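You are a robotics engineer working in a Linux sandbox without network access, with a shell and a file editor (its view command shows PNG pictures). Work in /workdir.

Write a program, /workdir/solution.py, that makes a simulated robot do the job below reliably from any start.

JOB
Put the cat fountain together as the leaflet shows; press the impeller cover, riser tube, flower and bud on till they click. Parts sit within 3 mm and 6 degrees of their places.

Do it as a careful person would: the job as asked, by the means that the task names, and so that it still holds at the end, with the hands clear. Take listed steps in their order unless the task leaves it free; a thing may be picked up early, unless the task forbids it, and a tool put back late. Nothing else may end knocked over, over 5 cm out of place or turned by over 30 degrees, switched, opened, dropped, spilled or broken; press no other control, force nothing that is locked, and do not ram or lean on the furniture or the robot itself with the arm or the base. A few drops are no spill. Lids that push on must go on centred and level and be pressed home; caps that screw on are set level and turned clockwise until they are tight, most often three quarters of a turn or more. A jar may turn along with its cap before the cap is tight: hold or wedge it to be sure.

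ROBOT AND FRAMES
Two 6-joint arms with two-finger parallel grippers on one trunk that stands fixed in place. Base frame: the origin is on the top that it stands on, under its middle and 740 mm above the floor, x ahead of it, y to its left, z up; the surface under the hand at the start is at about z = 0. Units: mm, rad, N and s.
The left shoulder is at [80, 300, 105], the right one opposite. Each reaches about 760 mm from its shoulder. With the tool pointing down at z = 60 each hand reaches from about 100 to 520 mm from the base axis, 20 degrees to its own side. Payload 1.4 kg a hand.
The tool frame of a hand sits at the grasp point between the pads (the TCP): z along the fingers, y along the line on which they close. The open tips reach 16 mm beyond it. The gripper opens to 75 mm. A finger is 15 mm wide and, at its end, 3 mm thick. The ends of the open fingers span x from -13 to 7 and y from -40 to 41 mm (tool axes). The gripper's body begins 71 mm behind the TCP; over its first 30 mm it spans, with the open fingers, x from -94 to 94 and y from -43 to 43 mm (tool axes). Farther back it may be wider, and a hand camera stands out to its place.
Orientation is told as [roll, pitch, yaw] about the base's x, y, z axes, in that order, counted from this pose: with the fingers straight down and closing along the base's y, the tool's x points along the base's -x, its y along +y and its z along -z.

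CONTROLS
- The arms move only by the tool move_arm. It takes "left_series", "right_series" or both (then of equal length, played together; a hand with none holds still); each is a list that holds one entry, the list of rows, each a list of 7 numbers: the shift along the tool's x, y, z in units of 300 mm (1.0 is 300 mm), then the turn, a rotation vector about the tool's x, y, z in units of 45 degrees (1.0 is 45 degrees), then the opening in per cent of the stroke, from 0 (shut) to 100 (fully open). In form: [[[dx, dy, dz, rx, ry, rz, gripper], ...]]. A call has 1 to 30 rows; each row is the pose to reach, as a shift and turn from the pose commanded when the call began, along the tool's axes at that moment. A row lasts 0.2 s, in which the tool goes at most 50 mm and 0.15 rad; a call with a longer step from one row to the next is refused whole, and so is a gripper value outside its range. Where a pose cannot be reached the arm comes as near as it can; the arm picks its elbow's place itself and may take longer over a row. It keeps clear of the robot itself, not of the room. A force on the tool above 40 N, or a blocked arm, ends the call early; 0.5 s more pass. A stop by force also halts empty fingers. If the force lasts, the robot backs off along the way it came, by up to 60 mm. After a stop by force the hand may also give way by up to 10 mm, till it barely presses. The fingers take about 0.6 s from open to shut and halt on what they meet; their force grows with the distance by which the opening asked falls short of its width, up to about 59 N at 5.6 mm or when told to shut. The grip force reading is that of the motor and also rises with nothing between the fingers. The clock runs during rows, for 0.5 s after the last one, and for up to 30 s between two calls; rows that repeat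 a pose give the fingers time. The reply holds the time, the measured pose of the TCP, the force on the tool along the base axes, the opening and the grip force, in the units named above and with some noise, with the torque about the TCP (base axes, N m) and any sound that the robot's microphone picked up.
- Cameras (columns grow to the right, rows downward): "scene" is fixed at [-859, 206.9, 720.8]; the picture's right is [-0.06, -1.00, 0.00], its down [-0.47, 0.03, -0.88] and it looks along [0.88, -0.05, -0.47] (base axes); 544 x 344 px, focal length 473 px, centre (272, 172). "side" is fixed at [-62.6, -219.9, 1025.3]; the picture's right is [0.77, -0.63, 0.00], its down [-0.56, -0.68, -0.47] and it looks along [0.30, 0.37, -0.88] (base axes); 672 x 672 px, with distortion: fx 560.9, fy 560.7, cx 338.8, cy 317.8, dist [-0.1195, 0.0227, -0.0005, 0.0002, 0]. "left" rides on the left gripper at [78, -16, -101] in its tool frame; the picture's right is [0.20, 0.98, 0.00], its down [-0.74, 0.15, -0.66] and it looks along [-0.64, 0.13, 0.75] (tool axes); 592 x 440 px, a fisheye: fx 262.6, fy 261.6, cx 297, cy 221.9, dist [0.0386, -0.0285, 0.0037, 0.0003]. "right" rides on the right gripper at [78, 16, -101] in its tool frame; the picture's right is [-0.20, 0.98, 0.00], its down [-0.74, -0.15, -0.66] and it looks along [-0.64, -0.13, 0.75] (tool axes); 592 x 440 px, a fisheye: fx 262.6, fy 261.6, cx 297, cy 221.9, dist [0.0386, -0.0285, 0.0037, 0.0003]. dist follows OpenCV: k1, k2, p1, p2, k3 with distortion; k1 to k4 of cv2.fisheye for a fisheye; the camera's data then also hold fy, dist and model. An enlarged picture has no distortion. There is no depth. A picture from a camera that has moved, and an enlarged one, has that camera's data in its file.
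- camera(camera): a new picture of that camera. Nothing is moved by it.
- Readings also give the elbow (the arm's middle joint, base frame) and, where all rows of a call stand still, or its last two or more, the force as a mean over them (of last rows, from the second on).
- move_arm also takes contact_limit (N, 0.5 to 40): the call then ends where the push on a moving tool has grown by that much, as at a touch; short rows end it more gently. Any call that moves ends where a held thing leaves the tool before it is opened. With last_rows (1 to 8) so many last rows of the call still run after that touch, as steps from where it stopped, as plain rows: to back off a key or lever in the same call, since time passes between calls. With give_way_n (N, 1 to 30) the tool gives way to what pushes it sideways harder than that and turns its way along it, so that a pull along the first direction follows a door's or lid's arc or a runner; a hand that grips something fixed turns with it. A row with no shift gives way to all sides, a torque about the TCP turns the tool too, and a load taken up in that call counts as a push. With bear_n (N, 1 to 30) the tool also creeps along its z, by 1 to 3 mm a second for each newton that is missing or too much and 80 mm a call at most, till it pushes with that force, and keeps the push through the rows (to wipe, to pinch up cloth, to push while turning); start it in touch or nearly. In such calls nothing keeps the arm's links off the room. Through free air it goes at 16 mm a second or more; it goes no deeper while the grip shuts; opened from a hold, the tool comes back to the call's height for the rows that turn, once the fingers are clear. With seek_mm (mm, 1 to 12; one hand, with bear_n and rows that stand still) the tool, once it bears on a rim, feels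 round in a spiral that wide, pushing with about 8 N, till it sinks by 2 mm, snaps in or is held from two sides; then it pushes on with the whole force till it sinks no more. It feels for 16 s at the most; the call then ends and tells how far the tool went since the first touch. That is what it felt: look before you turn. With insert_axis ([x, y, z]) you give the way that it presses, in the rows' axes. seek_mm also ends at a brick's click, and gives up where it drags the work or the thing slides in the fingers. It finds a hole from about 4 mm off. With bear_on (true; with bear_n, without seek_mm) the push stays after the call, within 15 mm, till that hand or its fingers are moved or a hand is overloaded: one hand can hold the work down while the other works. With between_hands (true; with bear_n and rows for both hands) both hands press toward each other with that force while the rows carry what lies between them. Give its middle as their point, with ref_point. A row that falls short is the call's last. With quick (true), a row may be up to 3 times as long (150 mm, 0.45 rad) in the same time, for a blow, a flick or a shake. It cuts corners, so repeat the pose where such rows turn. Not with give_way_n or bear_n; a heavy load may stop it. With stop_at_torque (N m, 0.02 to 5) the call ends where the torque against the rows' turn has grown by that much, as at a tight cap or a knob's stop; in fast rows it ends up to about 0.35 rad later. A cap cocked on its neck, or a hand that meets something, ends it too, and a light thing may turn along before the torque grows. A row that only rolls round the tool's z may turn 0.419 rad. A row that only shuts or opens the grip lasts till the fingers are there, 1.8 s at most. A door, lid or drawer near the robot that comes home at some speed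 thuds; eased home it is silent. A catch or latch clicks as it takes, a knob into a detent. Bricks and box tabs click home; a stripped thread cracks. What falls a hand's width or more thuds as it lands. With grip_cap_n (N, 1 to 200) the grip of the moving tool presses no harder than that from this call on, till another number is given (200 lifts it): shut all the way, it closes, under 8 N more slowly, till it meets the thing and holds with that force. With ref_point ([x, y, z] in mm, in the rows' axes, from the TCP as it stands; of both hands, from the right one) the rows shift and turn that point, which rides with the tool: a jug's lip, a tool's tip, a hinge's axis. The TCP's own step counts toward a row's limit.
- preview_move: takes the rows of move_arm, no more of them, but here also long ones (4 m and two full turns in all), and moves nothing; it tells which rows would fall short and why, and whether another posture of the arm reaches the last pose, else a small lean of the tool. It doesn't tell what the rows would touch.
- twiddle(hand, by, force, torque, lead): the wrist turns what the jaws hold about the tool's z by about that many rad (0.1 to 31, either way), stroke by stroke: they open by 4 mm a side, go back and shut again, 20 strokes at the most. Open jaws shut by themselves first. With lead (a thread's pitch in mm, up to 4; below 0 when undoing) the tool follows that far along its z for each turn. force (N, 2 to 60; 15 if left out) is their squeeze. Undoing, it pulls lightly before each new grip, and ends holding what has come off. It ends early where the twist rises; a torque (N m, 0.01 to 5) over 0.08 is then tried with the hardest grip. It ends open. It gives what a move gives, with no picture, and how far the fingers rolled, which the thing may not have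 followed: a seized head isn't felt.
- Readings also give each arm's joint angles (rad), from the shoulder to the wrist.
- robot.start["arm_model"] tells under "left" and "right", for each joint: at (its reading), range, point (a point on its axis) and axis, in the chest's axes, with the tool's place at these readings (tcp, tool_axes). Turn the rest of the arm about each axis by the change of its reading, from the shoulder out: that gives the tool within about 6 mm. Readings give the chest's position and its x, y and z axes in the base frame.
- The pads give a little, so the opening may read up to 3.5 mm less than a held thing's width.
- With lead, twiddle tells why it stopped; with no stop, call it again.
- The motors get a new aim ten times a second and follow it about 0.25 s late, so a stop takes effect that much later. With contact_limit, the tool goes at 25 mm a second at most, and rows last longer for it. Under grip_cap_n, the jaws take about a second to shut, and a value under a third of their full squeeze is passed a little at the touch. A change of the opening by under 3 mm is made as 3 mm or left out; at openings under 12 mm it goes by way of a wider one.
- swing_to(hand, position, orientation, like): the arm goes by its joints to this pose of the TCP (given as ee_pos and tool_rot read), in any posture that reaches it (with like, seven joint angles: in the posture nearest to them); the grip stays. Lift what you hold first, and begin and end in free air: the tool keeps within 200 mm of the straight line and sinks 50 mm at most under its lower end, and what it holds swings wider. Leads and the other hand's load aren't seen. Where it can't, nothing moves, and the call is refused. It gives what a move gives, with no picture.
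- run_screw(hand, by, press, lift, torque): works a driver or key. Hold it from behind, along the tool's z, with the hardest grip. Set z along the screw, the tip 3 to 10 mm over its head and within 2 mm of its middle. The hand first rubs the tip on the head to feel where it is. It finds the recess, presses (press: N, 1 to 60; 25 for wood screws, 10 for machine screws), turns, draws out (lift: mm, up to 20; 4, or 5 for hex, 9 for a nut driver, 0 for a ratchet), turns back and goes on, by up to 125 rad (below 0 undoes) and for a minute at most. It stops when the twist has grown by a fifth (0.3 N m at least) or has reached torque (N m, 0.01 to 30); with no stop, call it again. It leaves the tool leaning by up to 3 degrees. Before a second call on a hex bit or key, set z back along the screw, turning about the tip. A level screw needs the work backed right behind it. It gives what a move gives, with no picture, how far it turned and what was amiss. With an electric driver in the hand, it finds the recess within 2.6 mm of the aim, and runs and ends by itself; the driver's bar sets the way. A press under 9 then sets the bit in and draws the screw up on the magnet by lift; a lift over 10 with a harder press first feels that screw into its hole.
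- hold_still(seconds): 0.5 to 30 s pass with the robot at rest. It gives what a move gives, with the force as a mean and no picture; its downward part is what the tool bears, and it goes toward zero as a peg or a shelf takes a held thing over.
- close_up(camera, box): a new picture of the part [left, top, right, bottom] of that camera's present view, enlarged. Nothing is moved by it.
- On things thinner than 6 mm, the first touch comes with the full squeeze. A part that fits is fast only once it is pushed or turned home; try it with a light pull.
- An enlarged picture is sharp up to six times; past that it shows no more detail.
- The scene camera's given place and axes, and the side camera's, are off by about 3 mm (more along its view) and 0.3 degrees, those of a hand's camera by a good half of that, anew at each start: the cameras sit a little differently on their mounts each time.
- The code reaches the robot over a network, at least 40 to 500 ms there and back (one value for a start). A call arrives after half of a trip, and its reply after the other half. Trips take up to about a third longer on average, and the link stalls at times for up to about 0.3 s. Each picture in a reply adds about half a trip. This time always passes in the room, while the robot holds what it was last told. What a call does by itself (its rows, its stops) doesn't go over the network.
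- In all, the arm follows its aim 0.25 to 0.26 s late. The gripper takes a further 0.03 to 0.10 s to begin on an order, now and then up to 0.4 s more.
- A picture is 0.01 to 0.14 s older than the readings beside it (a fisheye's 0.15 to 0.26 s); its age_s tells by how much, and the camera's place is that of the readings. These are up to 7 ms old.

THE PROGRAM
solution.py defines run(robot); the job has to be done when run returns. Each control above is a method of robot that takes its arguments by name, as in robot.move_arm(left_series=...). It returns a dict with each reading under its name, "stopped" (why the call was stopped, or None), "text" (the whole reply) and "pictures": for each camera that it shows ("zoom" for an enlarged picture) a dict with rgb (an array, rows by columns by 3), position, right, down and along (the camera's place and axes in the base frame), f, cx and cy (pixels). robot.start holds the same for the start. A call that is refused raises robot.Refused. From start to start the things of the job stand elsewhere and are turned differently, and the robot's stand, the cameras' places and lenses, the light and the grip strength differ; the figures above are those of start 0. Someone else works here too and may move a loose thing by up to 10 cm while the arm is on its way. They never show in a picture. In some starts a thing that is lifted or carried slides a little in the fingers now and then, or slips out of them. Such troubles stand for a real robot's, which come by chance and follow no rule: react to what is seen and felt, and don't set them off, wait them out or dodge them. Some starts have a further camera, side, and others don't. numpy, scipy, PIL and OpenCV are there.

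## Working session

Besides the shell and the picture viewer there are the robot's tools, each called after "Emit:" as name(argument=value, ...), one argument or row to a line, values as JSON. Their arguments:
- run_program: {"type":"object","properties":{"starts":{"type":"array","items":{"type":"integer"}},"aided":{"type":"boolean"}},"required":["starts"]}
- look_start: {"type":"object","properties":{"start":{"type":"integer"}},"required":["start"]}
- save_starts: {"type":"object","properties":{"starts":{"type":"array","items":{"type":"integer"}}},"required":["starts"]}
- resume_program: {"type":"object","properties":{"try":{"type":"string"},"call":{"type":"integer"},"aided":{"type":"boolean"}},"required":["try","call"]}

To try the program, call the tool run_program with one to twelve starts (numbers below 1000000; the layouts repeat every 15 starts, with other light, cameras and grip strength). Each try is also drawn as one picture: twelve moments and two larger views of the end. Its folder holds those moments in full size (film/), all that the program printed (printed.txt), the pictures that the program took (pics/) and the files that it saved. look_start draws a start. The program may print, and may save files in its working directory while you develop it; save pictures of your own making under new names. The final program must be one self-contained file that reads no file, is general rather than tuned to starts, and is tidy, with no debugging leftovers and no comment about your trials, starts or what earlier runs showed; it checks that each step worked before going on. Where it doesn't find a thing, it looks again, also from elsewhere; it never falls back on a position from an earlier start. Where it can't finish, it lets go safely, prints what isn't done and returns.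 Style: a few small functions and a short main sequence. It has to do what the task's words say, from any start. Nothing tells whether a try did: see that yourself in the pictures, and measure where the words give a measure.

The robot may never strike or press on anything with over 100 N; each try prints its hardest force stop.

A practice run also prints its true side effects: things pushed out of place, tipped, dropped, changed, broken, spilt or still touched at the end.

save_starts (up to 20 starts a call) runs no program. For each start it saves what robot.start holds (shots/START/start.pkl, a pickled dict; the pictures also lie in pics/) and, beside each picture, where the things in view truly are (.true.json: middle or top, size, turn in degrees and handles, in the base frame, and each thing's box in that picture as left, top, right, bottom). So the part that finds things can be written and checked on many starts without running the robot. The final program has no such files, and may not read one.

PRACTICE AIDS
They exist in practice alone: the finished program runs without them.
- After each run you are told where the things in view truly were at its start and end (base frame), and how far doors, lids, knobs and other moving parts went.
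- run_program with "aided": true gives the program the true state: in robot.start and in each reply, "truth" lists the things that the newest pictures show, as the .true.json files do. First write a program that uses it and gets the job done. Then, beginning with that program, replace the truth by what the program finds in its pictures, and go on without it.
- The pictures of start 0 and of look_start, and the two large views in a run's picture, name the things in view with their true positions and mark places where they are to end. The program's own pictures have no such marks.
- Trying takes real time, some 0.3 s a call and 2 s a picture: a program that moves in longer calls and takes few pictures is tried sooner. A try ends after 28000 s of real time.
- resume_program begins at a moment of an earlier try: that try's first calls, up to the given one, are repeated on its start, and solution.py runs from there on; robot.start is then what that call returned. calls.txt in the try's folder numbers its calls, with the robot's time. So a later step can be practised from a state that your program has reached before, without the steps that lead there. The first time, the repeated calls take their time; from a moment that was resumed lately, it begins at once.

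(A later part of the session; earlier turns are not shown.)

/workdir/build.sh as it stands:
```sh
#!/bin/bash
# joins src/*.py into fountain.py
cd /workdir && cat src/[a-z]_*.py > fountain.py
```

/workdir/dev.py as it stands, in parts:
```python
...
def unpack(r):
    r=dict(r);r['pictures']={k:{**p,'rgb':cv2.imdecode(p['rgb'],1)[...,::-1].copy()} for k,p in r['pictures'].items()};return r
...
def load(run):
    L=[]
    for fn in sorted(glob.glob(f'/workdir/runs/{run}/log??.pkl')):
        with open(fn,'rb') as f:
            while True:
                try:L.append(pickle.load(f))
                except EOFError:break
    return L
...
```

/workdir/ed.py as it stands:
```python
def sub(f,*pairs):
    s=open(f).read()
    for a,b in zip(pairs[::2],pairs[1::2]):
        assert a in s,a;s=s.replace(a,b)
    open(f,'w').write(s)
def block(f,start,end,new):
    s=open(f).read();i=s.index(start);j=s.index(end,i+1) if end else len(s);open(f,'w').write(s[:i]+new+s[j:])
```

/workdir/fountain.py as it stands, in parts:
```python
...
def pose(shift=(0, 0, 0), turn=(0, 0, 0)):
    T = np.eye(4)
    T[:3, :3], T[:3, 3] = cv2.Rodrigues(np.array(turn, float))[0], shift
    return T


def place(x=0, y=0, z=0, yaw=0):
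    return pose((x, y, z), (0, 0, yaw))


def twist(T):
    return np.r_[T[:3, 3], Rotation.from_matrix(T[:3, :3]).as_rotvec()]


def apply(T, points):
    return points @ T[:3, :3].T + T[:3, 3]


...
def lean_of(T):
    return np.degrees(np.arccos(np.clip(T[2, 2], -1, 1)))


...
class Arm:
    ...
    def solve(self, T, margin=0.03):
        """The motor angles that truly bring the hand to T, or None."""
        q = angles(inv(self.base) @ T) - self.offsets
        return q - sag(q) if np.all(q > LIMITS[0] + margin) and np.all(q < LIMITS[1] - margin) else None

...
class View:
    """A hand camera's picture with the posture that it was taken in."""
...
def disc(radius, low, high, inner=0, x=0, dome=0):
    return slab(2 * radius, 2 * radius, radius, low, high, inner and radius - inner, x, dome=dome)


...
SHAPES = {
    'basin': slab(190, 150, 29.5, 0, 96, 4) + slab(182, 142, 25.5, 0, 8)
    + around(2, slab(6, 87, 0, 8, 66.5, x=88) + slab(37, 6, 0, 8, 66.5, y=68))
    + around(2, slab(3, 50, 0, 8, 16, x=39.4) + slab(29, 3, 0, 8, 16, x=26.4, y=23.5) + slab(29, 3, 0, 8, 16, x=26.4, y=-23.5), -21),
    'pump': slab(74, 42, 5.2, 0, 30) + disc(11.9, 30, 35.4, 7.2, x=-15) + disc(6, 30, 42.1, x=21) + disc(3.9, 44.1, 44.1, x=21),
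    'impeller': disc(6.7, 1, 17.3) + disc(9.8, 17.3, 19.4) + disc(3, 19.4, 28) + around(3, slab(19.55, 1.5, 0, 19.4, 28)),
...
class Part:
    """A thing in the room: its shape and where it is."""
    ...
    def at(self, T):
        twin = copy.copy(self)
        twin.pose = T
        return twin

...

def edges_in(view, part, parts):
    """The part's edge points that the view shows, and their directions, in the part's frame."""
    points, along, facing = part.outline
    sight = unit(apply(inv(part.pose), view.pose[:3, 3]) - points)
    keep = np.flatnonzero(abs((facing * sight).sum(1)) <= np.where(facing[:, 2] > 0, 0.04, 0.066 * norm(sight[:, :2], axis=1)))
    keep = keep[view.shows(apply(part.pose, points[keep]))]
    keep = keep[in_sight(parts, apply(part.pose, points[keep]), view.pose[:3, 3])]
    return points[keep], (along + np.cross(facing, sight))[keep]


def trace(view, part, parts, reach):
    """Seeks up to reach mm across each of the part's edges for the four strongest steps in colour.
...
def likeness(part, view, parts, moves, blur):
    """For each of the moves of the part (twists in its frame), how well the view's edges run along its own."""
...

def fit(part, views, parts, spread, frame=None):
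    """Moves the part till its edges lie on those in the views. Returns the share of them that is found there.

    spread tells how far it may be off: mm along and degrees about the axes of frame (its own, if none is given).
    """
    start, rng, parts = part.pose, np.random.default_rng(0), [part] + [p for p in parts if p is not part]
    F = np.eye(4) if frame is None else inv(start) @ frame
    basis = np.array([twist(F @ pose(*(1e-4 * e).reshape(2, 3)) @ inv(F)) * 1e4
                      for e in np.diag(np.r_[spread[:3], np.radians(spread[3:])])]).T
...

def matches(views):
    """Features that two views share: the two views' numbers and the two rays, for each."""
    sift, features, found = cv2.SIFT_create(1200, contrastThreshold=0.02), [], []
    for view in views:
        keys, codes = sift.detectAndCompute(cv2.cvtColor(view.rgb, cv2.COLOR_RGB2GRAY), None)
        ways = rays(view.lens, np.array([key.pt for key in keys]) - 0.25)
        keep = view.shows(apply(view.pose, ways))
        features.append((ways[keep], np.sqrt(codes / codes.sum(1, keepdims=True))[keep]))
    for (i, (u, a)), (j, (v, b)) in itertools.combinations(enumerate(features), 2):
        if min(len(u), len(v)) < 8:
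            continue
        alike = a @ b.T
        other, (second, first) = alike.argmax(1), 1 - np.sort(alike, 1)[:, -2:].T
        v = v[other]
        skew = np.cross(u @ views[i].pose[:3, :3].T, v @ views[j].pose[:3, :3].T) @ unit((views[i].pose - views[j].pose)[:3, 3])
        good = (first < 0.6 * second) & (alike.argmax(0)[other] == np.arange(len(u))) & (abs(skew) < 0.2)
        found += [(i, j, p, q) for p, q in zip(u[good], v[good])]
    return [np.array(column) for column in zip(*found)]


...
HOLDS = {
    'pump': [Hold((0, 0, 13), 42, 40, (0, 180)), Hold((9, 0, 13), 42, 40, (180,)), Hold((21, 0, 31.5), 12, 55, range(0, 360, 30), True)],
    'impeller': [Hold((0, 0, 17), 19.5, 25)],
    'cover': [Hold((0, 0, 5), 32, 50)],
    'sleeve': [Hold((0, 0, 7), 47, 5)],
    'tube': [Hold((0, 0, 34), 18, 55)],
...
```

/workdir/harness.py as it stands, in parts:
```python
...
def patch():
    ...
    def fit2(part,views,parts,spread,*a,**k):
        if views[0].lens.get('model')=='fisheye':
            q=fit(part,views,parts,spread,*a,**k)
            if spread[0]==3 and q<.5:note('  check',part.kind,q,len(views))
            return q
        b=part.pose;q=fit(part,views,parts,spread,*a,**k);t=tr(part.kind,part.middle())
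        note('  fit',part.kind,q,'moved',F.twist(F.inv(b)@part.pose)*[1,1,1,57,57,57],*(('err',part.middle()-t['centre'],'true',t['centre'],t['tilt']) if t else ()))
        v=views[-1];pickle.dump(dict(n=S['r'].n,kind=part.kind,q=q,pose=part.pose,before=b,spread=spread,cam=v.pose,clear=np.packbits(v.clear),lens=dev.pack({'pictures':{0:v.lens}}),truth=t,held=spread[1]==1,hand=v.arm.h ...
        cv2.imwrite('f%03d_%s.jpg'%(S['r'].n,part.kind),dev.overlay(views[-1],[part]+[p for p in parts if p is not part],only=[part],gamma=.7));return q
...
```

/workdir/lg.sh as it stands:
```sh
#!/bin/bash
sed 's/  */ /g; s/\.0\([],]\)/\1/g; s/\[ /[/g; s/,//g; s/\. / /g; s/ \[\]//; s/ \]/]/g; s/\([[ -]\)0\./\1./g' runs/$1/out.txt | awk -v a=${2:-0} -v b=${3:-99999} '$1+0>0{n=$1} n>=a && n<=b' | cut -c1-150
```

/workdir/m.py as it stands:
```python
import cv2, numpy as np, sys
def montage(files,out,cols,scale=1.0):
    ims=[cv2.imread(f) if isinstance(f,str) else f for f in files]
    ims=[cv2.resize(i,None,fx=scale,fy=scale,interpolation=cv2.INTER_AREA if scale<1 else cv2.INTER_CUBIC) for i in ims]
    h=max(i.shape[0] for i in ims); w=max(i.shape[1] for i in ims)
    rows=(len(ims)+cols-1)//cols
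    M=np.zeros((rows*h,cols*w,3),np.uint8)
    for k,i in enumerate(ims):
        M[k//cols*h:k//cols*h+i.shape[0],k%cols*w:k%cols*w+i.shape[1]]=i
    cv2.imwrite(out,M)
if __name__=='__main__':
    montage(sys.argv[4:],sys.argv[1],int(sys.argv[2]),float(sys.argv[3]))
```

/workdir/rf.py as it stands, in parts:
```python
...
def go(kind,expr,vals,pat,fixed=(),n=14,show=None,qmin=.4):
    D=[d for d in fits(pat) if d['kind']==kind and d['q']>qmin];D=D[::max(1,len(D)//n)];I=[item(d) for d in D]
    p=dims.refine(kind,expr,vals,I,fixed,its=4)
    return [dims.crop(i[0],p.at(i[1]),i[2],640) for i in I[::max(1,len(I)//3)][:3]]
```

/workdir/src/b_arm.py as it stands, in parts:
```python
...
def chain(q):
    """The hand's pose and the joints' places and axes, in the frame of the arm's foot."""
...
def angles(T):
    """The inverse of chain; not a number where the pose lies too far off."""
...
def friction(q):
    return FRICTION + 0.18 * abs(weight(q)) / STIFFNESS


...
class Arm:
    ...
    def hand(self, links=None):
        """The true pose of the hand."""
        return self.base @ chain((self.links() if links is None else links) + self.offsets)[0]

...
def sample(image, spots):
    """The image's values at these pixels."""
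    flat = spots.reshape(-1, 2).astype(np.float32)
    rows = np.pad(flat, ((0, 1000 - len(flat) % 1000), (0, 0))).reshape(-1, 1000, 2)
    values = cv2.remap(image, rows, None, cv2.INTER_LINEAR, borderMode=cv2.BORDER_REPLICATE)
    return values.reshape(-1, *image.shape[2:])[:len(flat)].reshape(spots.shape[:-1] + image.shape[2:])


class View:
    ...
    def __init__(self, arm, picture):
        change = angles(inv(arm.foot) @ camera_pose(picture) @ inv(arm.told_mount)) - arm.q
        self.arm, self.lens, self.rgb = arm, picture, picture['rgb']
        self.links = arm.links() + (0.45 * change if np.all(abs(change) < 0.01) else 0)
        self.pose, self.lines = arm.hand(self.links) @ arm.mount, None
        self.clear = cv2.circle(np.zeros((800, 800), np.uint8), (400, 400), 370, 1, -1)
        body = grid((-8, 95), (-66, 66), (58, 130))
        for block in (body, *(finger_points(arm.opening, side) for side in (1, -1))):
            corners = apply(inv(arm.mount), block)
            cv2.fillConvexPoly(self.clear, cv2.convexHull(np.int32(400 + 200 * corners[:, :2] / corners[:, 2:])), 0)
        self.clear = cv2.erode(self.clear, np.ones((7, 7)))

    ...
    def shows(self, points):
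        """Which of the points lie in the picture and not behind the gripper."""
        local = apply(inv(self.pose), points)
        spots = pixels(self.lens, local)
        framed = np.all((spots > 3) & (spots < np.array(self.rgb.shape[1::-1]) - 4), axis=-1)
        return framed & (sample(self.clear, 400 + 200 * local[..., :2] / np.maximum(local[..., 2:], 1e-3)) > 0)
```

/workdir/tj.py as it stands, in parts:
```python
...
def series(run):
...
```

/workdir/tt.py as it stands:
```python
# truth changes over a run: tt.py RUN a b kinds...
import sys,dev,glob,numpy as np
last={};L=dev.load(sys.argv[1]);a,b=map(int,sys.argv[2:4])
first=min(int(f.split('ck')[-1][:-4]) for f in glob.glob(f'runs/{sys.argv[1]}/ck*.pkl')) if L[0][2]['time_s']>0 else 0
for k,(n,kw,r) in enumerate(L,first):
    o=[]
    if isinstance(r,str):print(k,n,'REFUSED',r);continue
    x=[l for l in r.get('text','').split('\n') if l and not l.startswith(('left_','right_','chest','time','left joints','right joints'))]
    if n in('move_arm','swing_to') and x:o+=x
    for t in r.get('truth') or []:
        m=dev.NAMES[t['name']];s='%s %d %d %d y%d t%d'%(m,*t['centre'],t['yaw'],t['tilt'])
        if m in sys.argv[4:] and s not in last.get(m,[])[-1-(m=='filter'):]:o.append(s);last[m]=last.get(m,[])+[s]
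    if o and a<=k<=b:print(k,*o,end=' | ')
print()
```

```bash
cd /workdir && python tt.py 030_start57 390 430 basin; ./lg.sh 030_start55 520 580 | grep -v "found\|held" | head -24; python tt.py 030_start55 511 960 basin | cut -c1-600; ./lg.sh 030_start67 430 517 | grep -v "found\|held"
```

```text
395 basin 227 70 53 y-85 t6 | 396 basin 231 70 49 y-85 t1 | 398 basin 232 70 48 y-85 t0 | 417 basin 231 70 48 y-85 t0 | 423 basin 226 69 53 y-85 t6 | 424 basin 220 68 53 y-86 t6 | 425 basin 224 68 50 y-86 t2 | 426 basin 219 67 53 y-86 t6 | 427 basin 221 68 51 y-86 t3 | 429 basin 219 67 53 y-86 t6 | 430 basin 224 68 48 y-86 t0 | 
520 at [.6 -0 .1]
521 gripped 31.2
527 fit dish .7 moved [-.4 -1.1 -5.2 -.6 -.3 -2.2] err [-.6 1.8 .7] true [467 241 144] 1
528 fit basin .95 moved [-0 -.5 1 -0 0 -0] err [-.8 1.5 -.6] true [394 152 48] 0
529 fit tube .93 moved [1 -.1 .6 .1 .3 -0] err [-.5 .3 -.6] true [394 152 85] 0
532 fit dish .78 moved [-1.4 1.6 -1.2 2.6 2.6 .1] err [-3.6 -1.9 .9] true [430 171 149] 12
558 dip 0 0 0 [36.7 13.4 2.6] 8.08 [-3.2 5.8 -4.6]
559 dip 0 0 5 [36 13.3 -1.8] 6.22 [0 6.8 -3.5]
560 sink [32.1 14.9 -5.8] [6.3 5.1 1.3]
562 fit dish .58 moved [1.6 -1.1 -.5 -4.2 -5.5 1.6] err [-2.9 -1.8 -.3] true [430 173 116] 5
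562 fit dish .72 moved [2.8 -2.7 .3 -7.7 -7.6 .9] err [-4.1 -1.7 .3] true [430 173 116] 5
530 basin 362 98 48 y19 t0 | 559 basin 362 97 48 y19 t0 | 563 basin 361 97 48 y19 t0 | 594 basin 361 97 49 y19 t1 | 595 basin 361 97 48 y19 t0 | 656 basin 360 97 48 y19 t0 | 658 basin 360 96 48 y19 t0 | 755 basin 360 95 48 y19 t0 | 809 basin 358 111 53 y20 t6 | 810 basin 358 111 53 y20 t5 | 812 basin 360 107 48 y20 t0 | 837 basin 360 107 49 y20 t1 | 838 basin 358 112 53 y20 t6 | 840 basin 358 113 53 y20 t6 | 841 basin 358 112 53 y20 t5 | 843 basin 358 113 53 y20 t6 | 844 basin 360 108 48 y20 t0 | 
430 gripped 30.4
436 fit dish .8 moved [.2 -.6 .5 .3 0 -0] err [-4 -5.8 4.8] true [267 -128 152] 1
437 fit basin .89 moved [2 -2.8 1.3 -0 0 -.1] err [-3.9 -6.1 3.7] true [328 -218 48] 0
438 fit tube .92 moved [-1.3 1.1 -.3 -0 -.1 -0] err [-2.9 -6.3 3.4] true [327 -218 85] 0
441 fit dish .8 moved [-.2 0 -.1 0 -0 -0] err [-4.2 -5.8 4.1] true [328 -218 141] 0
444 dip 0 0 0 [.4 .4 -3] .56 [-3.7 -1.4 -1.2]
445 sink [.1 .8 -4] [4 3 2.]
446 sink [-.2 .6 -11.9] [-6.7 -2.5 -6]
448 fit dish .35 moved [-.9 .1 -1.4 .8 -2.8 -.9] err [-2.3 -5.8 3.4] true [326 -218 114] 6
448 fit dish .33 moved [-2.3 .1 -3.1 .8 -2.9 -1.7] err [-1 -5.2 1.7] true [326 -218 114] 6
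474 dip 0 0 0 [-2 -.8 2.9] .23 [-7.7 -2.5 2]
475 dip 0 0 5 [-1.4 -1.7 3.1] .45 [-7.5 -1.4 -1]
476 dip 0 0 9 [-.9 -2.4 2.7] .65 [-5.8 -2 .3]
477 fit dish .73 moved [.9 .4 .2 1.1 -3.8 -7.4] err [-3.8 -6.8 3.7] true [327 -220 111] 4
486 dip 0 0 0 [-.9 -.3 -1.7] .86 [-4.4 -2.3 -.6]
487 sink [-.3 .4 -2.7] [7.1 2.4 6.8]
488 dip 0 0 5 [-1 .9 -2.3] .44 [-4.1 -.8 .7]
489 dip 0 0 9 [-.8 .8 -2.4] .47 [-3.1 -.3 1.8]
490 fit dish .77 moved [.7 0 -.3 .4 -2.1 .1] err [-4 -5.7 3.2] true [327 -218 106] 2
511 dip 1.2 0 0 [.7 .1 -4.8] .68 [-2.7 -.5 -.8]
512 sink [-1.7 0 1.3] [6.6 3.3 8.7]
513 sink [-1.5 -.4 .7] [.1 -.1 7.9]
516 fit dish .8 moved [0 -.3 .1 0 -.1 .1] err [-3.8 -5.7 3.6] true [328 -218 103] 0
517 off [-.3 -.5 .7 -0 -.2 .1]
517 == flower left 24.0 [360 -36.]
```

```bash
cd /workdir && cat > fw.py <<'E'
import sys,dev,glob,os,pickle,numpy as np,fountain as F,tj,collections
W=collections.defaultdict(list)
for d in sorted(glob.glob('runs/030*')):
    run=os.path.basename(d);L=dev.load(run);held={};kind=None
    ev={int(l.split()[0]):l.split()[2] for l in open(d+'/out.txt') if ' == ' in l}
    for k,n,a,rows,dq,e,tau,r in tj.series(run):
        kind=ev[max([i for i in ev if i<k])] if k>min(ev) else None
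        if n!='move_arm' or rows<6 or r['stopped']:continue
        S=np.array(L[k][1][a.name+'_series'][0]);g=S[-1,6];S=S[:,:6]*[-300,300,-300,-np.pi/4,np.pi/4,-np.pi/4]
        if abs(S[-1]-S[-2]).max()>1e-9 or abs(dq).max()<.05:continue
        T0=F.chain(a.aim)[0]@F.inv(F.pose(S[-1,:3],S[-1,3:]))
        i=max(i for i in range(len(S)) if abs(S[i]-S[-1]).max()>1e-9)
        if i<3:continue
        q1,q2=(F.angles(T0@F.pose(S[j,:3],S[j,3:])) for j in (i,i-2))
        T,P,X=F.chain(a.q);lev=np.cross(X,T[:3,3]-P[:-1])[:,2]/F.STIFFNESS
        for j in (1,2,3):
            s=(a.aim-q1)[j]
            if abs(s)>.002 and s*(q1-q2)[j]>0 and abs(dq[j])>.02 and abs(lev[j])>.002:W[kind if g==0 else None,j,s>0].append((e[j]-np.sign(s)*F.friction(a.q)[j])/lev[j])
for kind in sorted({k[0] for k in W},key=str):
    print(kind,*['j%d%s %.1f±%.1f(%d)'%(j+1,'-+'[s],np.median(W[kind,j,s] or [0]),np.std(W[kind,j,s] or [0]),len(W[kind,j,s])) for j in(1,2,3) for s in(0,1)])
E
OMP_NUM_THREADS=1 python fw.py; grep -h -A0 "fit d[ei][cs]" runs/030*/out.txt | awk '{print}' | sed 's/  */ /g' | grep -E "true \[.* 1[4-8][0-9]\.0\]" | awk '{print $1,$3,$(NF-1)}' | tr '\n' ';'
```

```text
None j2- 0.3±1.8(234) j2+ 0.6±1.9(291) j3- 1.1±4.8(242) j3+ 0.5±1.8(410) j4- -0.0±1.1(215) j4+ 0.3±1.3(236)
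bud j2- 0.8±3.5(4) j2+ 2.0±0.2(4) j3- 0.3±4.3(7) j3+ -0.4±1.8(6) j4- 0.4±2.0(7) j4+ 0.1±1.1(6)
cover j2- 1.0±1.1(3) j2+ 0.5±0.4(4) j3- 1.5±1.7(9) j3+ 0.5±1.4(8) j4- 0.3±0.2(5) j4+ 0.3±1.4(5)
deck j2- 2.6±0.9(6) j2+ 1.7±0.7(4) j3- 2.7±3.4(10) j3+ 1.1±0.9(15) j4- 0.9±0.7(3) j4+ 0.9±0.7(3)
dish j2- 3.4±1.1(22) j2+ 2.5±1.3(13) j3- 4.1±1.9(15) j3+ 0.9±2.4(33) j4- -0.4±11.8(5) j4+ -18.5±19.5(10)
drag j2- 0.7±0.1(4) j2+ 0.1±1.0(6) j3- 1.2±4.7(5) j3+ 0.2±1.9(4) j4- -0.2±0.8(6) j4+ 0.3±0.3(3)
filter j2- 0.8±0.9(8) j2+ 0.7±1.6(14) j3- 2.2±4.5(18) j3+ 1.2±2.4(12) j4- -0.3±1.4(9) j4+ 0.2±2.4(10)
flower j2- 0.7±0.5(6) j2+ 0.8±1.1(10) j3- 2.8±1.9(11) j3+ 0.5±1.2(13) j4- 0.5±0.5(8) j4+ -1.0±0.9(4)
impeller j2- 0.8±1.5(4) j2+ 1.3±1.4(3) j3- 2.2±2.3(8) j3+ -0.2±1.2(6) j4- 0.0±0.0(0) j4+ 0.2±1.2(4)
pump j2- 2.4±0.8(8) j2+ 1.2±1.3(15) j3- 4.0±1.9(13) j3+ 1.9±1.5(27) j4- 1.3±1.3(10) j4+ 0.7±1.8(7)
sleeve j2- 1.3±0.9(9) j2+ 0.3±1.1(9) j3- 2.3±2.1(11) j3+ 0.7±1.2(17) j4- 0.1±0.5(10) j4+ -0.5±2.4(8)
tube j2- 0.3±2.5(3) j2+ 0.8±1.5(5) j3- 1.7±4.4(9) j3+ 2.8±2.6(5) j4- 0.5±1.3(5) j4+ -0.2±2.4(7)
364 deck 152.0];369 deck 142.0];408 deck 155.0];527 dish 144.0];532 dish 149.0];806 dish 142.0];806 dish 142.0];811 dish 157.0];842 dish 154.0];941 dish 151.0];280 deck 151.0];285 deck 140.0];392 dish 148.0];397 dish 160.0];397 dish 160.0];428 dish 151.0];542 dish 153.0];547 dish 140.0];288 deck 167.0];293 deck 140.0];430 dish 155.0];435 dish 141.0];324 deck 152.0];329 deck 141.0];439 dish 157.0];290 deck 154.0];295 deck 140.0];436 dish 152.0];441 dish 141.0];
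```

```bash
cd /workdir && cat hs.py; python hs.py 030 | cut -c1-170; ./lg.sh 030_start55 334 350; ./lg.sh 030_start57 618 640 | cut -c1-130
```

```text
# slides seen by check_load
import sys,re,glob,numpy as np
for f in sorted(sum((glob.glob(f'runs/{p}*/out.txt') for p in sys.argv[1:]),[])):
    o=[];kind=None
    for l in open(f):
        m=re.search(r'== (\w+)',l)
        if m:kind=m[1]
        m=re.match(r'(\d+) held \[(.*)\]',l)
        if m:
            v=np.array(m[2].split(),float)
            if len(v)==6 and (abs(v[:3]).max()>2.2 or abs(v[3:5]).max()>3 or kind in('deck','dish','pump') and abs(v[5])>3):o.append('%s %s %s'%(m[1],kind,v.round().astype(int)))
        if 'left the tool' in l:o.append('DROP '+kind)
    print(f.split('/')[1],*o,sep=' | ')
030_start45 | 274 sleeve [-4  0  1  0  0  0]
030_start53
030_start55 | 258 sleeve [0 1 3 0 1 0] | DROP deck | 413 deck [ 0  0 -2  0  0 -2] | 527 dish [-1  1 -5  0  1 -2] | 532 dish [ 0  0 -1  0 -4  0] | 562 dish [ 3  0 -1  1 11
030_start57 | 397 dish [ 0  0  0  1 -6  7] | 428 dish [ 0  0  0 -1  4  1]
030_start61 | 492 flower [ 3  0 -1 -2  1 -2]
030_start63 | 439 dish [ 1  0  1  0  0 -6] | 524 bud [ 2 -1 -2  0  2  0]
030_start67 | 477 dish [ 1  0  0 -1  4 -7] | 632 bud [ 1  0 -2  0  2  0]
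334 off [-0 -1.4 -.9 -.2 -.3 -.1]
334 == deck left 6.0 False
338 fit deck .86 moved [-0 3.4 .8 .1 -.1 -0] err [-1.3 -.2 -1.3] true [454 403 11] 0
340 fit deck .81 moved [.3 .1 -.3 .1 -.2 .1] err [-1.4 -0 -1.6] true [454 403 11] 0
342 at [-.2 0 0]
343 gripped 31.0
TROUBLE stopped in row 6 (left hand): the held thing left the tool; the commanded pose is now the measured one
618 off [-.1 .2 1.3 .1 -.4 -1.5]
618 == bud right 20.0 False
623 fit bud .87 moved [-1.5 1.8 3.1 .2 0 -0] err [-1.5 1 3.3] true [138 -364 9] 0
625 fit bud .91 moved [.5 0 .5 .1 0 0] err [-1 1 3.8] true [138 -364 9] 0
639 at [-.4 0 .1]
640 gripped 22.1
```

```bash
cd /workdir && ./lg.sh 030_start53 48 148 | grep -v found; python tt.py 030_start53 48 100 sleeve;  ./lg.sh 030_start55 48 123 | grep -v found; python tt.py 030_start55 48 123 flower; ./lg.sh 030_start45 48 68 | grep -v found; python tt.py 030_start45 48 68 flower
```

```text
48 == drag sleeve left 66.0 [-96.1 -106.7 -0]
53 fit sleeve .83 moved [-2.1 -.2 -1.4 .1 -.3 .1] err [-0 .2 1.5] true [757 545 12] 0
67 entry [.3 .5 1.9]
68 fit sleeve .76 moved [-.2 .9 .8 0 -.4 .1] err [-.2 1.2 2.3] true [757 545 12] 0
74 entry [-.2 .3 .7]
75 drag from [.4 .3 -2.7]
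76 pinched .0
78 dragged .0 [.8 2.6 -13.2]
81 fit sleeve .15 moved [6.4 -22.6 .8 -0 0 .1] err [-58.7 -90.1 -7.9] true [726 507 23] 90
TROUBLE the sleeve is not where it was
128 == drag sleeve left 66.0 [-65.7 -67.7 -0]
133 fit sleeve .67 moved [1 -2.1 -.9 .7 -1.3 0] err [-.6 -.6 1.3] true [726 507 23] 90
137 entry [.2 -.4 .4]
138 fit sleeve .63 moved [.5 .8 .4 .1 -.1 -0] err [-.7 -0 2.1] true [726 507 23] 90
142 entry [.2 -.5 .3]
143 drag from [1.5 -1.7 -1.9]
144 pinched .0
145 dragged .0 [-.6 1.7 -14]
148 fit sleeve .1 moved [2.6 -1.1 -18.3 -1.2 -39.3 -1.5] err [-77.5 -86.3 1.3] true [726 507 23] 90
TROUBLE the sleeve is not where it was
END 0
75 sleeve 757 545 12 y-78 t1 | 77 sleeve 726 507 23 y-43 t90 | 
48 == drag flower left 60.0 [-153.9 -32.1 -0]
53 fit flower .13 moved [2.9 4.1 1.9 -.2 .1 58.5] err [69.5 -37.2 1.2] true [749 499 15] 0
TROUBLE the flower is not where it was
99 == drag flower left 56.0 [-81.9 -81.1 -0]
103 fit flower .67 moved [2.7 -.1 -3 -.3 -.2 -.3] err [1.7 -.3 -3.5] true [749 499 15] 0
110 entry [-.5 -.4 -1.2]
111 fit flower .63 moved [.2 .3 1.5 -.2 -.2 .2] err [1.8 .1 -2] true [749 499 15] 0
116 entry [.8 -.5 1.2]
117 drag from [.9 -3.3 -1.8]
118 pinched 11.0
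120 dragged 9.2 [3.1 5.6 15.9]
123 fit flower .62 moved [-7.1 5.7 1.9 -.3 -.4 7.3] err [2.5 .2 -.1] true [659 423 15] 0
123 == pump left 32.0 False
52 flower 749 499 15 y116 t0 | 118 flower 754 501 18 y115 t20 | 119 flower 673 433 19 y116 t31 | 120 flower 667 427 19 y116 t30 | 121 flower 663 424 17 y121 t16 | 122 flower 659 423 15 y123 t0 | 
48 == drag flower left 60.0 [-117.4 33.3 -0]
52 fit flower .64 moved [-.6 -3.4 -1.3 .3 -.3 -1] err [-.4 -3.2 -.9] true [763 460 15] 0
56 entry [-.3 .9 -.9]
57 fit flower .62 moved [-.6 1.1 1 .4 -.4 .1] err [-.7 -2 .2] true [763 460 15] 0
61 entry [-.2 .2 -1.2]
62 drag from [-.5 4.8 -.8]
63 pinched 11.8
65 dragged 9.6 [4.8 -1.5 13.7]
68 fit flower .63 moved [-1.5 -5.4 1.2 .6 -.5 2.8] err [-.1 -1.4 1.4] true [642 488 15] 0
68 == pump left 40.0 [312 372.]
63 flower 766 460 17 y-174 t10 | 64 flower 663 483 19 y-173 t25 | 65 flower 648 488 19 y-173 t24 | 66 flower 645 488 17 y-172 t12 | 67 flower 642 488 15 y-171 t0 | 
```

```bash
cd /workdir && ./lg.sh 030_start57 641 650 | cut -c1-130; cat runs/030*/out.txt | grep " fit " | awk '{k=$3; v=$4; n[k]++; if(v<0.55){low[k]=low[k]" "v}} END{for(k in n)print k,n[k],low[k]}'; python m.py v/a.png 4 0.5 runs/030_start57/f64*_flower.jpg runs/030_start67/f448_dish.jpg runs/030_start55/f527_dish.jpg runs/030_start55/f529_tube.jpg
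```

```text
647 fit bud .91 moved [0 -.6 .4 -.3 -.3 .3] err [0 1.3 2.8] true [221 63 182] 5
647 held [.2 -.2 .6 0 -.3 .4]
648 fit flower .28 moved [3.5 -.1 -.6 .1 -0 -20.3] err [2.8 -1.2 -.9] true [223 67 135] 0
TROUBLE the flower is not where it was
flower 56  0.13 0.28
dish 74  0.38 0.47 0.52 0.4 0.41 0.35 0.33
basin 27  0.31
bud 29 
pump 92  0 0 0 0 0.05
deck 61  0.37 0.37 0.41
tube 49 
filter 62  0.27 0.42 0.38
cover 51 
impeller 31  0
sleeve 50  0.36 0.15 0.1
```

View /workdir/v/a.png

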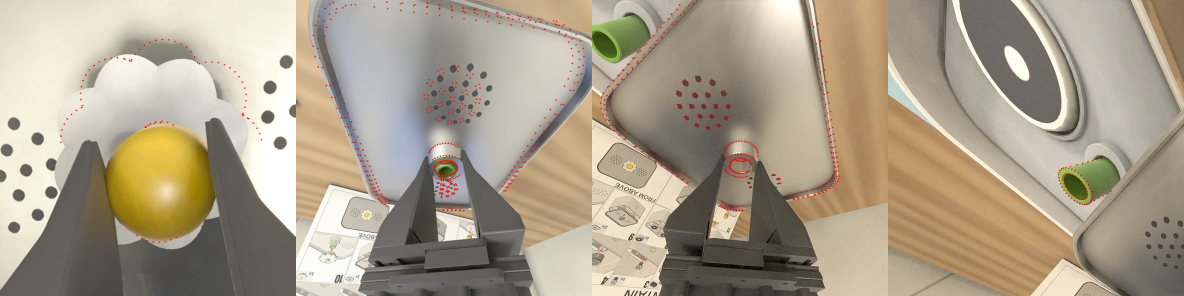

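```bash
cd /workdir && cat rf.py | head -20; cat > e1.py <<'E'
from ed import *
block('src/d_see.py',"def fit(","def matches",'''def settle(part, views, parts, start, basis, x):
    """Draws the part's edges onto the nearest in the views, from the pose start moved by basis @ x. Returns the share that is met."""
    part.pose = start @ pose(*(basis @ x).reshape(2, 3))
    for reach in (2.5, 1):
        slope, offset, weight, pixel = (np.concatenate(v) for v in zip(*(trace(v, part, parts, reach) for v in views)))
        if len(pixel) < 12:
            return 0
        slope = slope @ np.array([twist(inv(part.pose) @ start @ pose(*(basis @ (x + 1e-4 * e)).reshape(2, 3))) for e in np.eye(6)]).T * 1e4
        offset, width = offset + (slope @ x)[:, None], np.hypot(reach / 12, 0.6 * pixel)
        for blur in (4, 4, 3, 3, 2, 2, 2, 2, 3):
            share = weight / (1 + ((offset - (slope @ x)[:, None]) / (blur * width[:, None])) ** 2) ** 2
            target, trust = offset[np.arange(len(share)), share.argmax(1)], share.max(1) / width ** 2 / 6
            x = np.linalg.solve(slope.T * trust @ slope + np.eye(6), slope.T @ (trust * target))
        part.pose = start @ pose(*(basis @ x).reshape(2, 3))
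    return share.max(1).mean()


def fit(part, views, parts, spread, frame, searches=SEARCHES[:1]):
    """Moves the part till its edges lie on those in the views. Returns the share of them that is found there.

    spread tells how far it may be off: mm along and degrees about the axes of frame.
    """
    start, rng, parts = part.pose, np.random.default_rng(0), [part] + [p for p in parts if p is not part]
    F, found = inv(start) @ frame, (0, start)
    basis = np.array([twist(F @ pose(*(1e-4 * e).reshape(2, 3)) @ inv(F)) * 1e4
                      for e in np.diag(np.r_[spread[:3], np.radians(spread[3:])])]).T
    for scope in np.array(searches):
        doubt, best = max(*(scope * spread)[:3], np.radians(max((scope * spread)[3:5])) * part.radius), np.zeros((1, 6))
        part.pose = start
        for size in (1, 0.3, 0.1)[:2 + (doubt > 2.5)]:
            tries = best + size * scope * rng.normal(size=(1 + int(2000 / len(views) / len(best)), *best.shape))
            tries = np.vstack([best, tries.reshape(-1, 6)])
            score = sum(likeness(part, view, parts, tries @ basis.T, max(doubt * size / 3, 0.25)) for view in views)
            best = tries[np.argsort(score.max() * (tries ** 2).sum(1) / 100 - score)[:10]]
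        share = settle(part, views, parts, start, basis, best[0])
        found = max(found, (share, part.pose), key=lambda pair: pair[0])
        if found[0] > 0.62:
            break
    share, part.pose = found
    return share


''')
sub('src/d_see.py',"def edges_in(","""# Shares of a spread within which a fit seeks, one after the other till it is content.
SEARCHES = [(1,) * 6, (0.3,) * 6, (0.3,) * 5 + (1,), (1, 1, 1, 0.3, 0.3, 0.3), (0.3,) * 4 + (1, 0.3), (0.3, 0.3, 0.3, 0.5, 0.5, 1)]


def edges_in(""")
E
python e1.py; ./build.sh; cat > bf.py <<'E'
import sys,glob,pickle,time,dev,numpy as np
from fountain import *
def fits(pat):
    for f in sorted(glob.glob(f'runs/{pat}*/fits.pkl')):
        with open(f,'rb') as h:
            while True:
                try:d=pickle.load(h);d['run']=f.split('/')[1];yield d
                except EOFError:break
def view(d):
    v=View.__new__(View);v.lens=dev.unpack(d['lens'])['pictures'][0];v.rgb=v.lens['rgb'];v.pose=d['cam'];v.lines=None;v.clear=np.unpackbits(d['clear']).reshape(800,800);return v
if __name__=='__main__':
  rng=np.random.default_rng(1);R=collections.defaultdict(list);P={k:Part(k,place()) for k in SHAPES}
  for d in fits('030'):
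    if not d['held'] or d['kind']=='sleeve':continue
    fr=d['hand']@place(z=-8);oth=[P[k].at(T) for k,T in d['others']]
    if d['q']<.55 and d['spread'][0]==4:
        p=P[d['kind']].at(d['before']);q=fit(p,[view(d)],oth,(3,1,3,1,6,7),fr,SEARCHES);print(d['run'],d['n'],d['kind'],'%.2f>%.2f'%(d['q'],q),twist(inv(fr)@p.pose@inv(d['before'])@fr)*[1,1,1,57,57,57])
    elif d['q']>.62 and len(R[d['kind']])<14:
        a=rng.random()*6.28;m=[pose((5*np.cos(a),0,-5*abs(np.sin(a)))),pose(turn=.15*np.array([0,np.cos(a),np.sin(a)]))][len(R[d['kind']])%2]
        p=P[d['kind']].at(fr@inv(m)@inv(fr)@d['before']);t=time.time();q=fit(p,[view(d)],oth,(3,1,3,1,6,7),fr,SEARCHES);R[d['kind']].append((norm((p.pose-d['pose'])[:3,3]),lean_of(inv(p.pose)@d['pose']),q-d['q'],time.time()-t))
  for k,v in R.items():v=np.array(v);print(k,'err',np.sort(v[:,0])[[7,-3,-2,-1]],'lean',np.sort(v[:,1])[[7,-2,-1]],'dq',np.sort(v[:,2])[:3],'t %.1f'%v[:,3].mean())
E
OMP_NUM_THREADS=1 python bf.py
```

```text
import sys,glob,pickle,dev,dims,m
from fountain import *
def fits(pat):
    for fn in sorted(glob.glob(f'runs/{pat}/fits.pkl')):
        with open(fn,'rb') as f:
            while True:
                try:d=pickle.load(f);d['run']=fn.split('/')[1];yield d
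                except EOFError:break
PC={k:Part(k,np.eye(4)) for k in SHAPES}
def item(d):
    v=View.__new__(View);v.lens=dev.unpack(d['lens'])['pictures'][0];v.rgb=v.lens['rgb'];v.pose=d['cam'];v.lines=None;v.clear=np.unpackbits(d['clear']).reshape(800,800)
    return [v,d['pose'],[PC[k].at(T) for k,T in d['others']]]
def go(kind,expr,vals,pat,fixed=(),n=14,show=None,qmin=.4):
    D=[d for d in fits(pat) if d['kind']==kind and d['q']>qmin];D=D[::max(1,len(D)//n)];I=[item(d) for d in D]
    p=dims.refine(kind,expr,vals,I,fixed,its=4)
    return [dims.crop(i[0],p.at(i[1]),i[2],640) for i in I[::max(1,len(I)//3)][:3]]
030_start55 144 pump 0.00>0.00 [-0. -0.  0. -0. -0.  0.]
030_start55 689 dish 0.47>0.41 [ 3.14 -0.99 -1.8  -0.54  3.49  3.  ]
030_start63 407 filter 0.42>0.33 [ 5.15 -0.08  5.7  -0.09  2.7   1.95]
030_start67 448 dish 0.33>0.79 [ 0.37  0.06 -0.3  -0.88  5.86 -7.32]
pump err [0.03 0.06 0.07 0.08] lean [0.04 0.07 0.08] dq [-0.01 -0.01 -0.01] t 0.2
impeller err [0.29 0.36 0.41 0.44] lean [0.19 0.21 0.39] dq [-0.02 -0.01 -0.01] t 0.1
cover err [0.04 0.1  0.1  0.18] lean [0.11 0.16 0.23] dq [-0. -0. -0.] t 0.2
tube err [1.27 1.6  2.02 3.11] lean [2.12 3.34 3.92] dq [-0.08 -0.04 -0.02] t 0.1
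deck err [0.01 0.01 0.03 0.03] lean [0.01 0.02 0.03] dq [-0. -0. -0.] t 0.2
filter err [0.27 0.57 0.78 2.18] lean [0.14 0.73 0.87] dq [-0. -0. -0.] t 0.1
dish err [0.03 0.64 1.63 1.75] lean [0.03 0.63 1.44] dq [-0.17 -0.05 -0.03] t 0.4
flower err [0.02 0.03 0.04 0.2 ] lean [0.04 0.08 0.21] dq [-0.01 -0.   -0.  ] t 0.2
bud err [1.07 1.24 1.93 3.  ] lean [2.46 3.77 5.83] dq [-0.1  -0.05 -0.03] t 0.1
```

```bash
cd /workdir && for r in "2.5, 1, 1" "2.5, 1, 0.4" "2.5, 2.5, 1, 0.5"; do sed -i "s/for reach in (.*):/for reach in ($r):/" fountain.py; echo $r; OMP_NUM_THREADS=1 python bf.py | grep -E "^(tube|bud|dish|filt)"; done; ./build.sh; ./lg.sh 030_start63 400 418; python m.py v/a.png 4 0.5 runs/030_start63/f407_filter.jpg runs/030_start63/f524_bud.jpg $(ls runs/030_start63/f2[789]*_tube.jpg | head -2)
```

```text
2.5, 1, 1
tube err [1.13 1.5  2.54 3.12] lean [2.09 3.41 3.95] dq [-0.08 -0.06 -0.02] t 0.1
filter err [0.27 0.6  0.84 2.44] lean [0.16 0.59 0.99] dq [-0.01 -0.01 -0.01] t 0.1
dish err [0.02 0.76 1.5  1.63] lean [0.03 0.64 1.29] dq [-0.16 -0.03 -0.03] t 0.4
bud err [1.06 1.23 1.84 3.6 ] lean [2.72 4.24 6.25] dq [-0.1  -0.1  -0.04] t 0.1
2.5, 1, 0.4
tube err [1.12 1.43 2.37 3.08] lean [2.07 3.34 3.9 ] dq [-0.1  -0.07 -0.04] t 0.1
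filter err [0.37 0.72 0.82 1.  ] lean [0.22 0.45 0.57] dq [-0.08 -0.06 -0.05] t 0.2
dish err [0.02 0.79 1.54 1.65] lean [0.02 0.64 1.29] dq [-0.18 -0.05 -0.05] t 0.4
bud err [0.78 1.05 1.06 1.44] lean [1.91 3.23 6.8 ] dq [-0.2 -0.1 -0.1] t 0.1
2.5, 2.5, 1, 0.5
tube err [1.28 1.73 2.11 3.06] lean [2.06 2.8  3.03] dq [-0.08 -0.05 -0.04] t 0.1
filter err [0.34 0.83 0.92 0.92] lean [0.22 0.49 0.61] dq [-0.07 -0.05 -0.05] t 0.2
dish err [0.02 0.79 1.41 1.65] lean [0.02 0.64 0.83] dq [-0.14 -0.04 -0.04] t 0.4
bud err [0.9  1.29 1.45 2.85] lean [1.98 3.52 5.53] dq [-0.16 -0.15 -0.08] t 0.1
403 fit filter .71 moved [0 -.4 .5 .2 0 -.3] err [.2 .4 -.2] true [287 142 127] 1
403 held [.1 -.4 .5 .1 -0 -.4]
404 fit deck .8 moved [-1.5 .5 -1.6 -.1 -.2 .4] err [-1.6 .7 .7] true [230 143 77] 0
407 fit filter .27 moved [.4 .1 -.1 .4 -.2 -.5] err [1.8 1.5 2.4] true [283 142 88] 0
407 fit filter .42 moved [1.6 2.3 11.3 -1.4 14.7 -3.7] err [5.1 3.9 13.5] true [283 142 88] 0
407 held [0 0 0 0 0 .]
408 fit deck .69 moved [1.1 .9 2.8 .2 -.5 0] err [-.5 1.6 3.5] true [230 143 77] 0
412 dip 0 0 0 [-.4 -.6 -5.8] .48 [-4 -13.7 -4.5]
413 sink [.4 -.8 -1.5] [3.5 8.6 4.7]
414 sink [.2 -1 -2.9] [-1.6 -5.4 .8]
417 fit filter .68 moved [-1.1 -.3 -.9 -.1 -.1 -.1] err [-.1 1 1.4] true [283 142 78] 0
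418 off [-.6 -1.1 -2.7 -.3 .4 -.2]
418 == dish left 6.0 False
```

View /workdir/v/a.png

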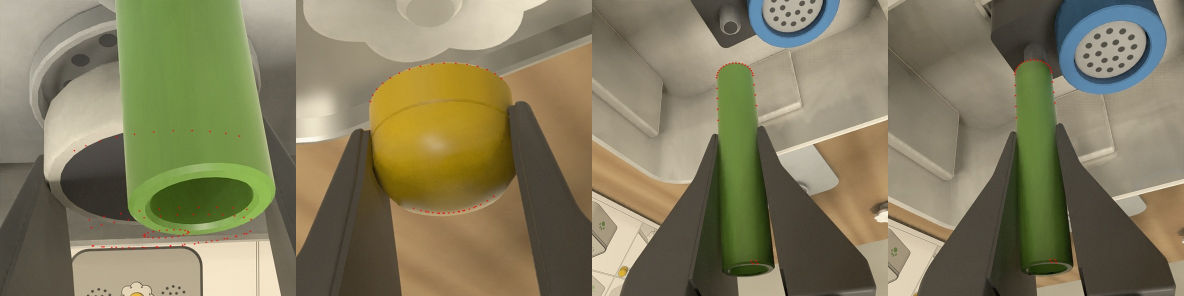

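```bash
cd /workdir && cat > e1.py <<'E'
from ed import *
sub('src/b_arm.py',"self.pose, self.lines = arm.hand(self.links) @ arm.mount, None","self.pose, self.mount, self.opening, self.lines = arm.hand(self.links) @ arm.mount, arm.mount, arm.opening, None",
"        return framed & (sample(self.clear, 400 + 200 * local[..., :2] / np.maximum(local[..., 2:], 1e-3)) > 0)",
"        in_jaws = np.all(abs(apply(self.mount, local)) < (25, self.opening / 2 - 1, 50), axis=-1)\n        return framed & (in_jaws | (sample(self.clear, 400 + 200 * local[..., :2] / np.maximum(local[..., 2:], 1e-3)) > 0))")
sub('bf.py',"v.lines=None;","v.lines=None;v.mount=inv(d['hand'])@d['cam'];v.opening=d.get('opening',HOLDS[d['kind']][0].width-1 if d['held'] else 0);")
sub('harness.py',"held=spread[1]==1,","held=spread[1]==1,opening=v.opening,")
E
python e1.py; ./build.sh; OMP_NUM_THREADS=1 python bf.py | tail -9; cat dims.py | head -40
```

```text
pump err [0.03 0.08 0.44 0.45] lean [0.05 0.18 0.31] dq [-0.07 -0.04 -0.04] t 0.3
impeller err [0.18 0.23 0.29 0.5 ] lean [0.11 0.19 0.39] dq [-0.03 -0.02 -0.02] t 0.1
cover err [0.07 0.18 0.19 0.91] lean [0.12 0.25 0.33] dq [-0.05 -0.04 -0.03] t 0.2
tube err [0.61 0.82 1.06 2.59] lean [0.87 1.71 4.96] dq [-0.23 -0.19 -0.15] t 0.1
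deck err [0.01 0.02 0.03 0.04] lean [0.02 0.04 0.04] dq [-0.01 -0.01 -0.01] t 0.2
filter err [0.48 0.91 0.93 1.33] lean [0.16 0.58 0.68] dq [-0.02 -0.01 -0.01] t 0.2
dish err [0.04 0.77 1.37 1.63] lean [0.05 0.63 0.65] dq [-0.13 -0.07 -0.03] t 0.3
flower err [0.05 0.06 0.07 0.08] lean [0.06 0.1  0.11] dq [-0.05 -0.04 -0.03] t 0.2
bud err [0.85 1.48 2.02 3.31] lean [1.91 4.05 4.76] dq [-0.12 -0.12 -0.1 ] t 0.1
# refines the dimensions of a shape on a set of views: numbers written as v.name(start) are free
from fountain import *
import fountain as F,dev
from scipy.spatial import cKDTree
def refine(kind,expr,vals,items,fixed=(),its=5,rot=.7):
    """items: list of [view, pose, others]"""
    names=[k for k in vals if k not in fixed];v0=dict(vals);mk=lambda d:Part(kind,np.eye(4),eval(expr,vars(F),d))
    P0=[i[1] for i in items]
    for it in range(its):
        p=mk(vals);D=[]
        for k in names:
            o=mk({**vals,k:vals[k]+1e-4}).outline[0];d,i=cKDTree(o).query(p.outline[0]);D.append((o[i]-p.outline[0])*1e4*(d<1e-3)[:,None])
        D=np.array(D);tree=cKDTree(p.outline[0]);n=len(names);J=[];T=[];reach=[2,1.2,.8,.8,.8][min(it,4)]
        for m,(v,P,oth) in enumerate(items):
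            p.pose=P;t=trace(v,p,[p]+oth,reach);i=tree.query(edges_in(v,p,[p]+oth)[0])[1];j=np.zeros((len(i),n+6*len(items)));j[:,:n]=(D[:,i]*t[0][:,:3]).sum(2).T;j[:,n+6*m:n+6*m+6]=t[0];J.append(j);T.append(t)
        J=np.vstack(J);o,w,px=[np.concatenate([t[k] for t in T]) for k in(1,2,3)];x=np.zeros(J.shape[1]);pr=np.r_[np.ones(n),np.ravel([1/np.array([.5,.5,.3,.002,.002,.01] if i[0].lens.get('model')=='fisheye' else [3,3,3,rot/57,rot/57,.03])**2 for i in items])]
        for b in(4,4,4,3,3,3,2,2,2,2):
            wd=np.hypot(reach/12,.6*px);s=w/(1+((o-(J@x)[:,None])/(b*wd[:,None]))**2)**2;W=s.max(1)/wd**2/4;C=inv(J.T*W@J+np.diag(pr));x=C@(J.T@(W*o[np.arange(len(o)),s.argmax(1)])-pr*np.r_[np.zeros(n),np.ravel([twist(inv(a)@i[1]) for a,i in zip(P0,items)])])
        for k,d in zip(names,x):vals[k]+=d
        for m,i in enumerate(items):i[1]=i[1]@pose(*x[n+6*m:n+6*m+6].reshape(2,3))
    print(kind,len(items),'q%.2f'%s.max(1).mean(),' '.join('%s=%.2f(%.2f)'%(k,vals[k],C[i,i]**.5) for i,k in enumerate(names)));return mk(vals)
def crop(v,p,oth,S=330):
    u=v.project(apply(p.pose,edges_in(v,p,[p])[0]));c=(u.min(0)+u.max(0))/2;s=S/(np.ptp(u,axis=0).max()*1.12)
    return cv2.getRectSubPix(dev.overlay(v,[p]+oth,s,[p],.6 if p.kind=='pump' else 1),(S,S),tuple(c*s))
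SV='around(2,disc(h,z,z,x=cx)+around(6,disc(h,z,z,x=h1),cx)+around(12,disc(h,z,z,x=h2),cx))'
M=dict(
basin=('slab(190,150,r,0,96,w)+slab(190-2*w,150-2*w,r-w,0,f)+around(2,slab(d,la,0,f,lz,x=95-w-d/2)+slab(lb,d,0,f,lz,y=75-w-d/2))+around(2,slab(t,2*fy+t,0,f,fz,x=fx)+slab(fl,t,0,f,fz,x=fx-fl/2,y=fy)+slab(fl,t,0,f,fz,x=fx-fl/2,y=-fy),c)',dict(r=28,w=3.7,f=5,d=6,la=80,lb=40,lz=72,t=3,fx=40,fy=24,fz=15,fl=26,c=-20)),
pump=('slab(74,42,r,0,z)+disc(ro,z,zc,ri,x=-a)+disc(o,z,zo,x=b)+disc(o2,zt,zt,x=b)',dict(r=5,z=30,ro=11.7,ri=7.3,zc=35,a=16,b=20,o=6,zo=42,o2=4.5,zt=44)),
impeller=('disc(m,0,z1)+disc(10,z1,z2)+disc(h,z2,z3)+around(3,slab(l,w,0,z2,z3))',dict(m=6,z1=16,z2=18,z3=28,h=2.7,l=19.6,w=1.5)),
cover=('disc(16,0,z1)+disc(r,z1,z)+around(6,disc(h,z,z,x=a))+around(12,disc(h,z,z,x=b))',dict(z1=19,z=21,r=15.5,h=1.5,a=5,b=10.5)),
sleeve=('disc(23.5,0,z,r)',dict(z=24,r=16.7)),tube=('disc(R,0,94,r)',dict(R=9,r=6.5)),
deck=('slab(179,139,r,0,z)+disc(co,z,zc,ci)+around(2,disc(ro,z,zr,ri,x=cx))+'+SV,dict(r=24,z=4,co=16,ci=9.7,zc=22,ro=27.7,ri=25.5,zr=9,cx=54,h=2,h1=9,h2=18)),
filter=('disc(24.5,0,z)+disc(a,za,za)+disc(b,zb,zb)',dict(z=16,a=21.5,za=16.1,b=5.3,zb=16.2)),
dish=('slab(194,154,r,z0,zr,w)+slab(194-2*w,154-2*w,r-w,z0,z)+disc(co,z,25,ci)+'+SV,dict(r=30,z0=6,zr=16,w=2,z=9,co=16,ci=9.7,cx=54,h=2,h1=9,h2=18)),
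flower=('disc(13,0,z0)+disc(16,z0,z)+around(8,disc(r,z0,z,x=27-r),phase=.5)+disc(p,z,zp)+disc(p2,29,29)',dict(z0=17,z=20,r=9.5,p=6,zp=27.5,p2=4.5)),
bud=('disc(11.5,0,z,dome=d)',dict(z=18,d=6)),
stand=('slab(130,60,0,0,z)+disc(ro,z,zr,ri,x=-c)',dict(z=6,ro=9.5,ri=7,zr=15,c=32)))
```

```bash
cd /workdir && python - <<'E'
from ed import *
sub('rf.py',"v.lines=None;","v.lines=None;v.mount=inv(d['hand'])@d['cam'];v.opening=d.get('opening',HOLDS[d['kind']][0].width-1 if d['held'] else 0);")
E
cat > t5.py <<'E'
from rf import *
a=go('bud','disc(R,0,zc)+disc(r2,zc-1,z,dome=d)',dict(R=11.5,zc=10.5,r2=11.4,z=18,d=7.6),'030*',n=20)
b=go('tube','disc(R,z0,z1,r)+disc(r3,z,z)',dict(R=9,r=6.3,z0=0,z1=93.5,r3=8.5,z=94),'030*',n=24,fixed=('z','R'))
cv2.imwrite('v/a.png',cv2.resize(np.vstack([np.hstack(a),np.hstack(b)]),None,fx=.6,fy=.6,interpolation=cv2.INTER_AREA))
E
OMP_NUM_THREADS=1 python t5.py
```

```text
bud 29 q0.56 R=11.51(0.04) zc=11.01(0.05) r2=11.52(0.04) z=17.59(0.08) d=7.41(0.12)
tube 25 q0.78 r=6.31(0.02) z0=-0.30(0.38) z1=94.01(0.02) r3=8.99(0.02)
```

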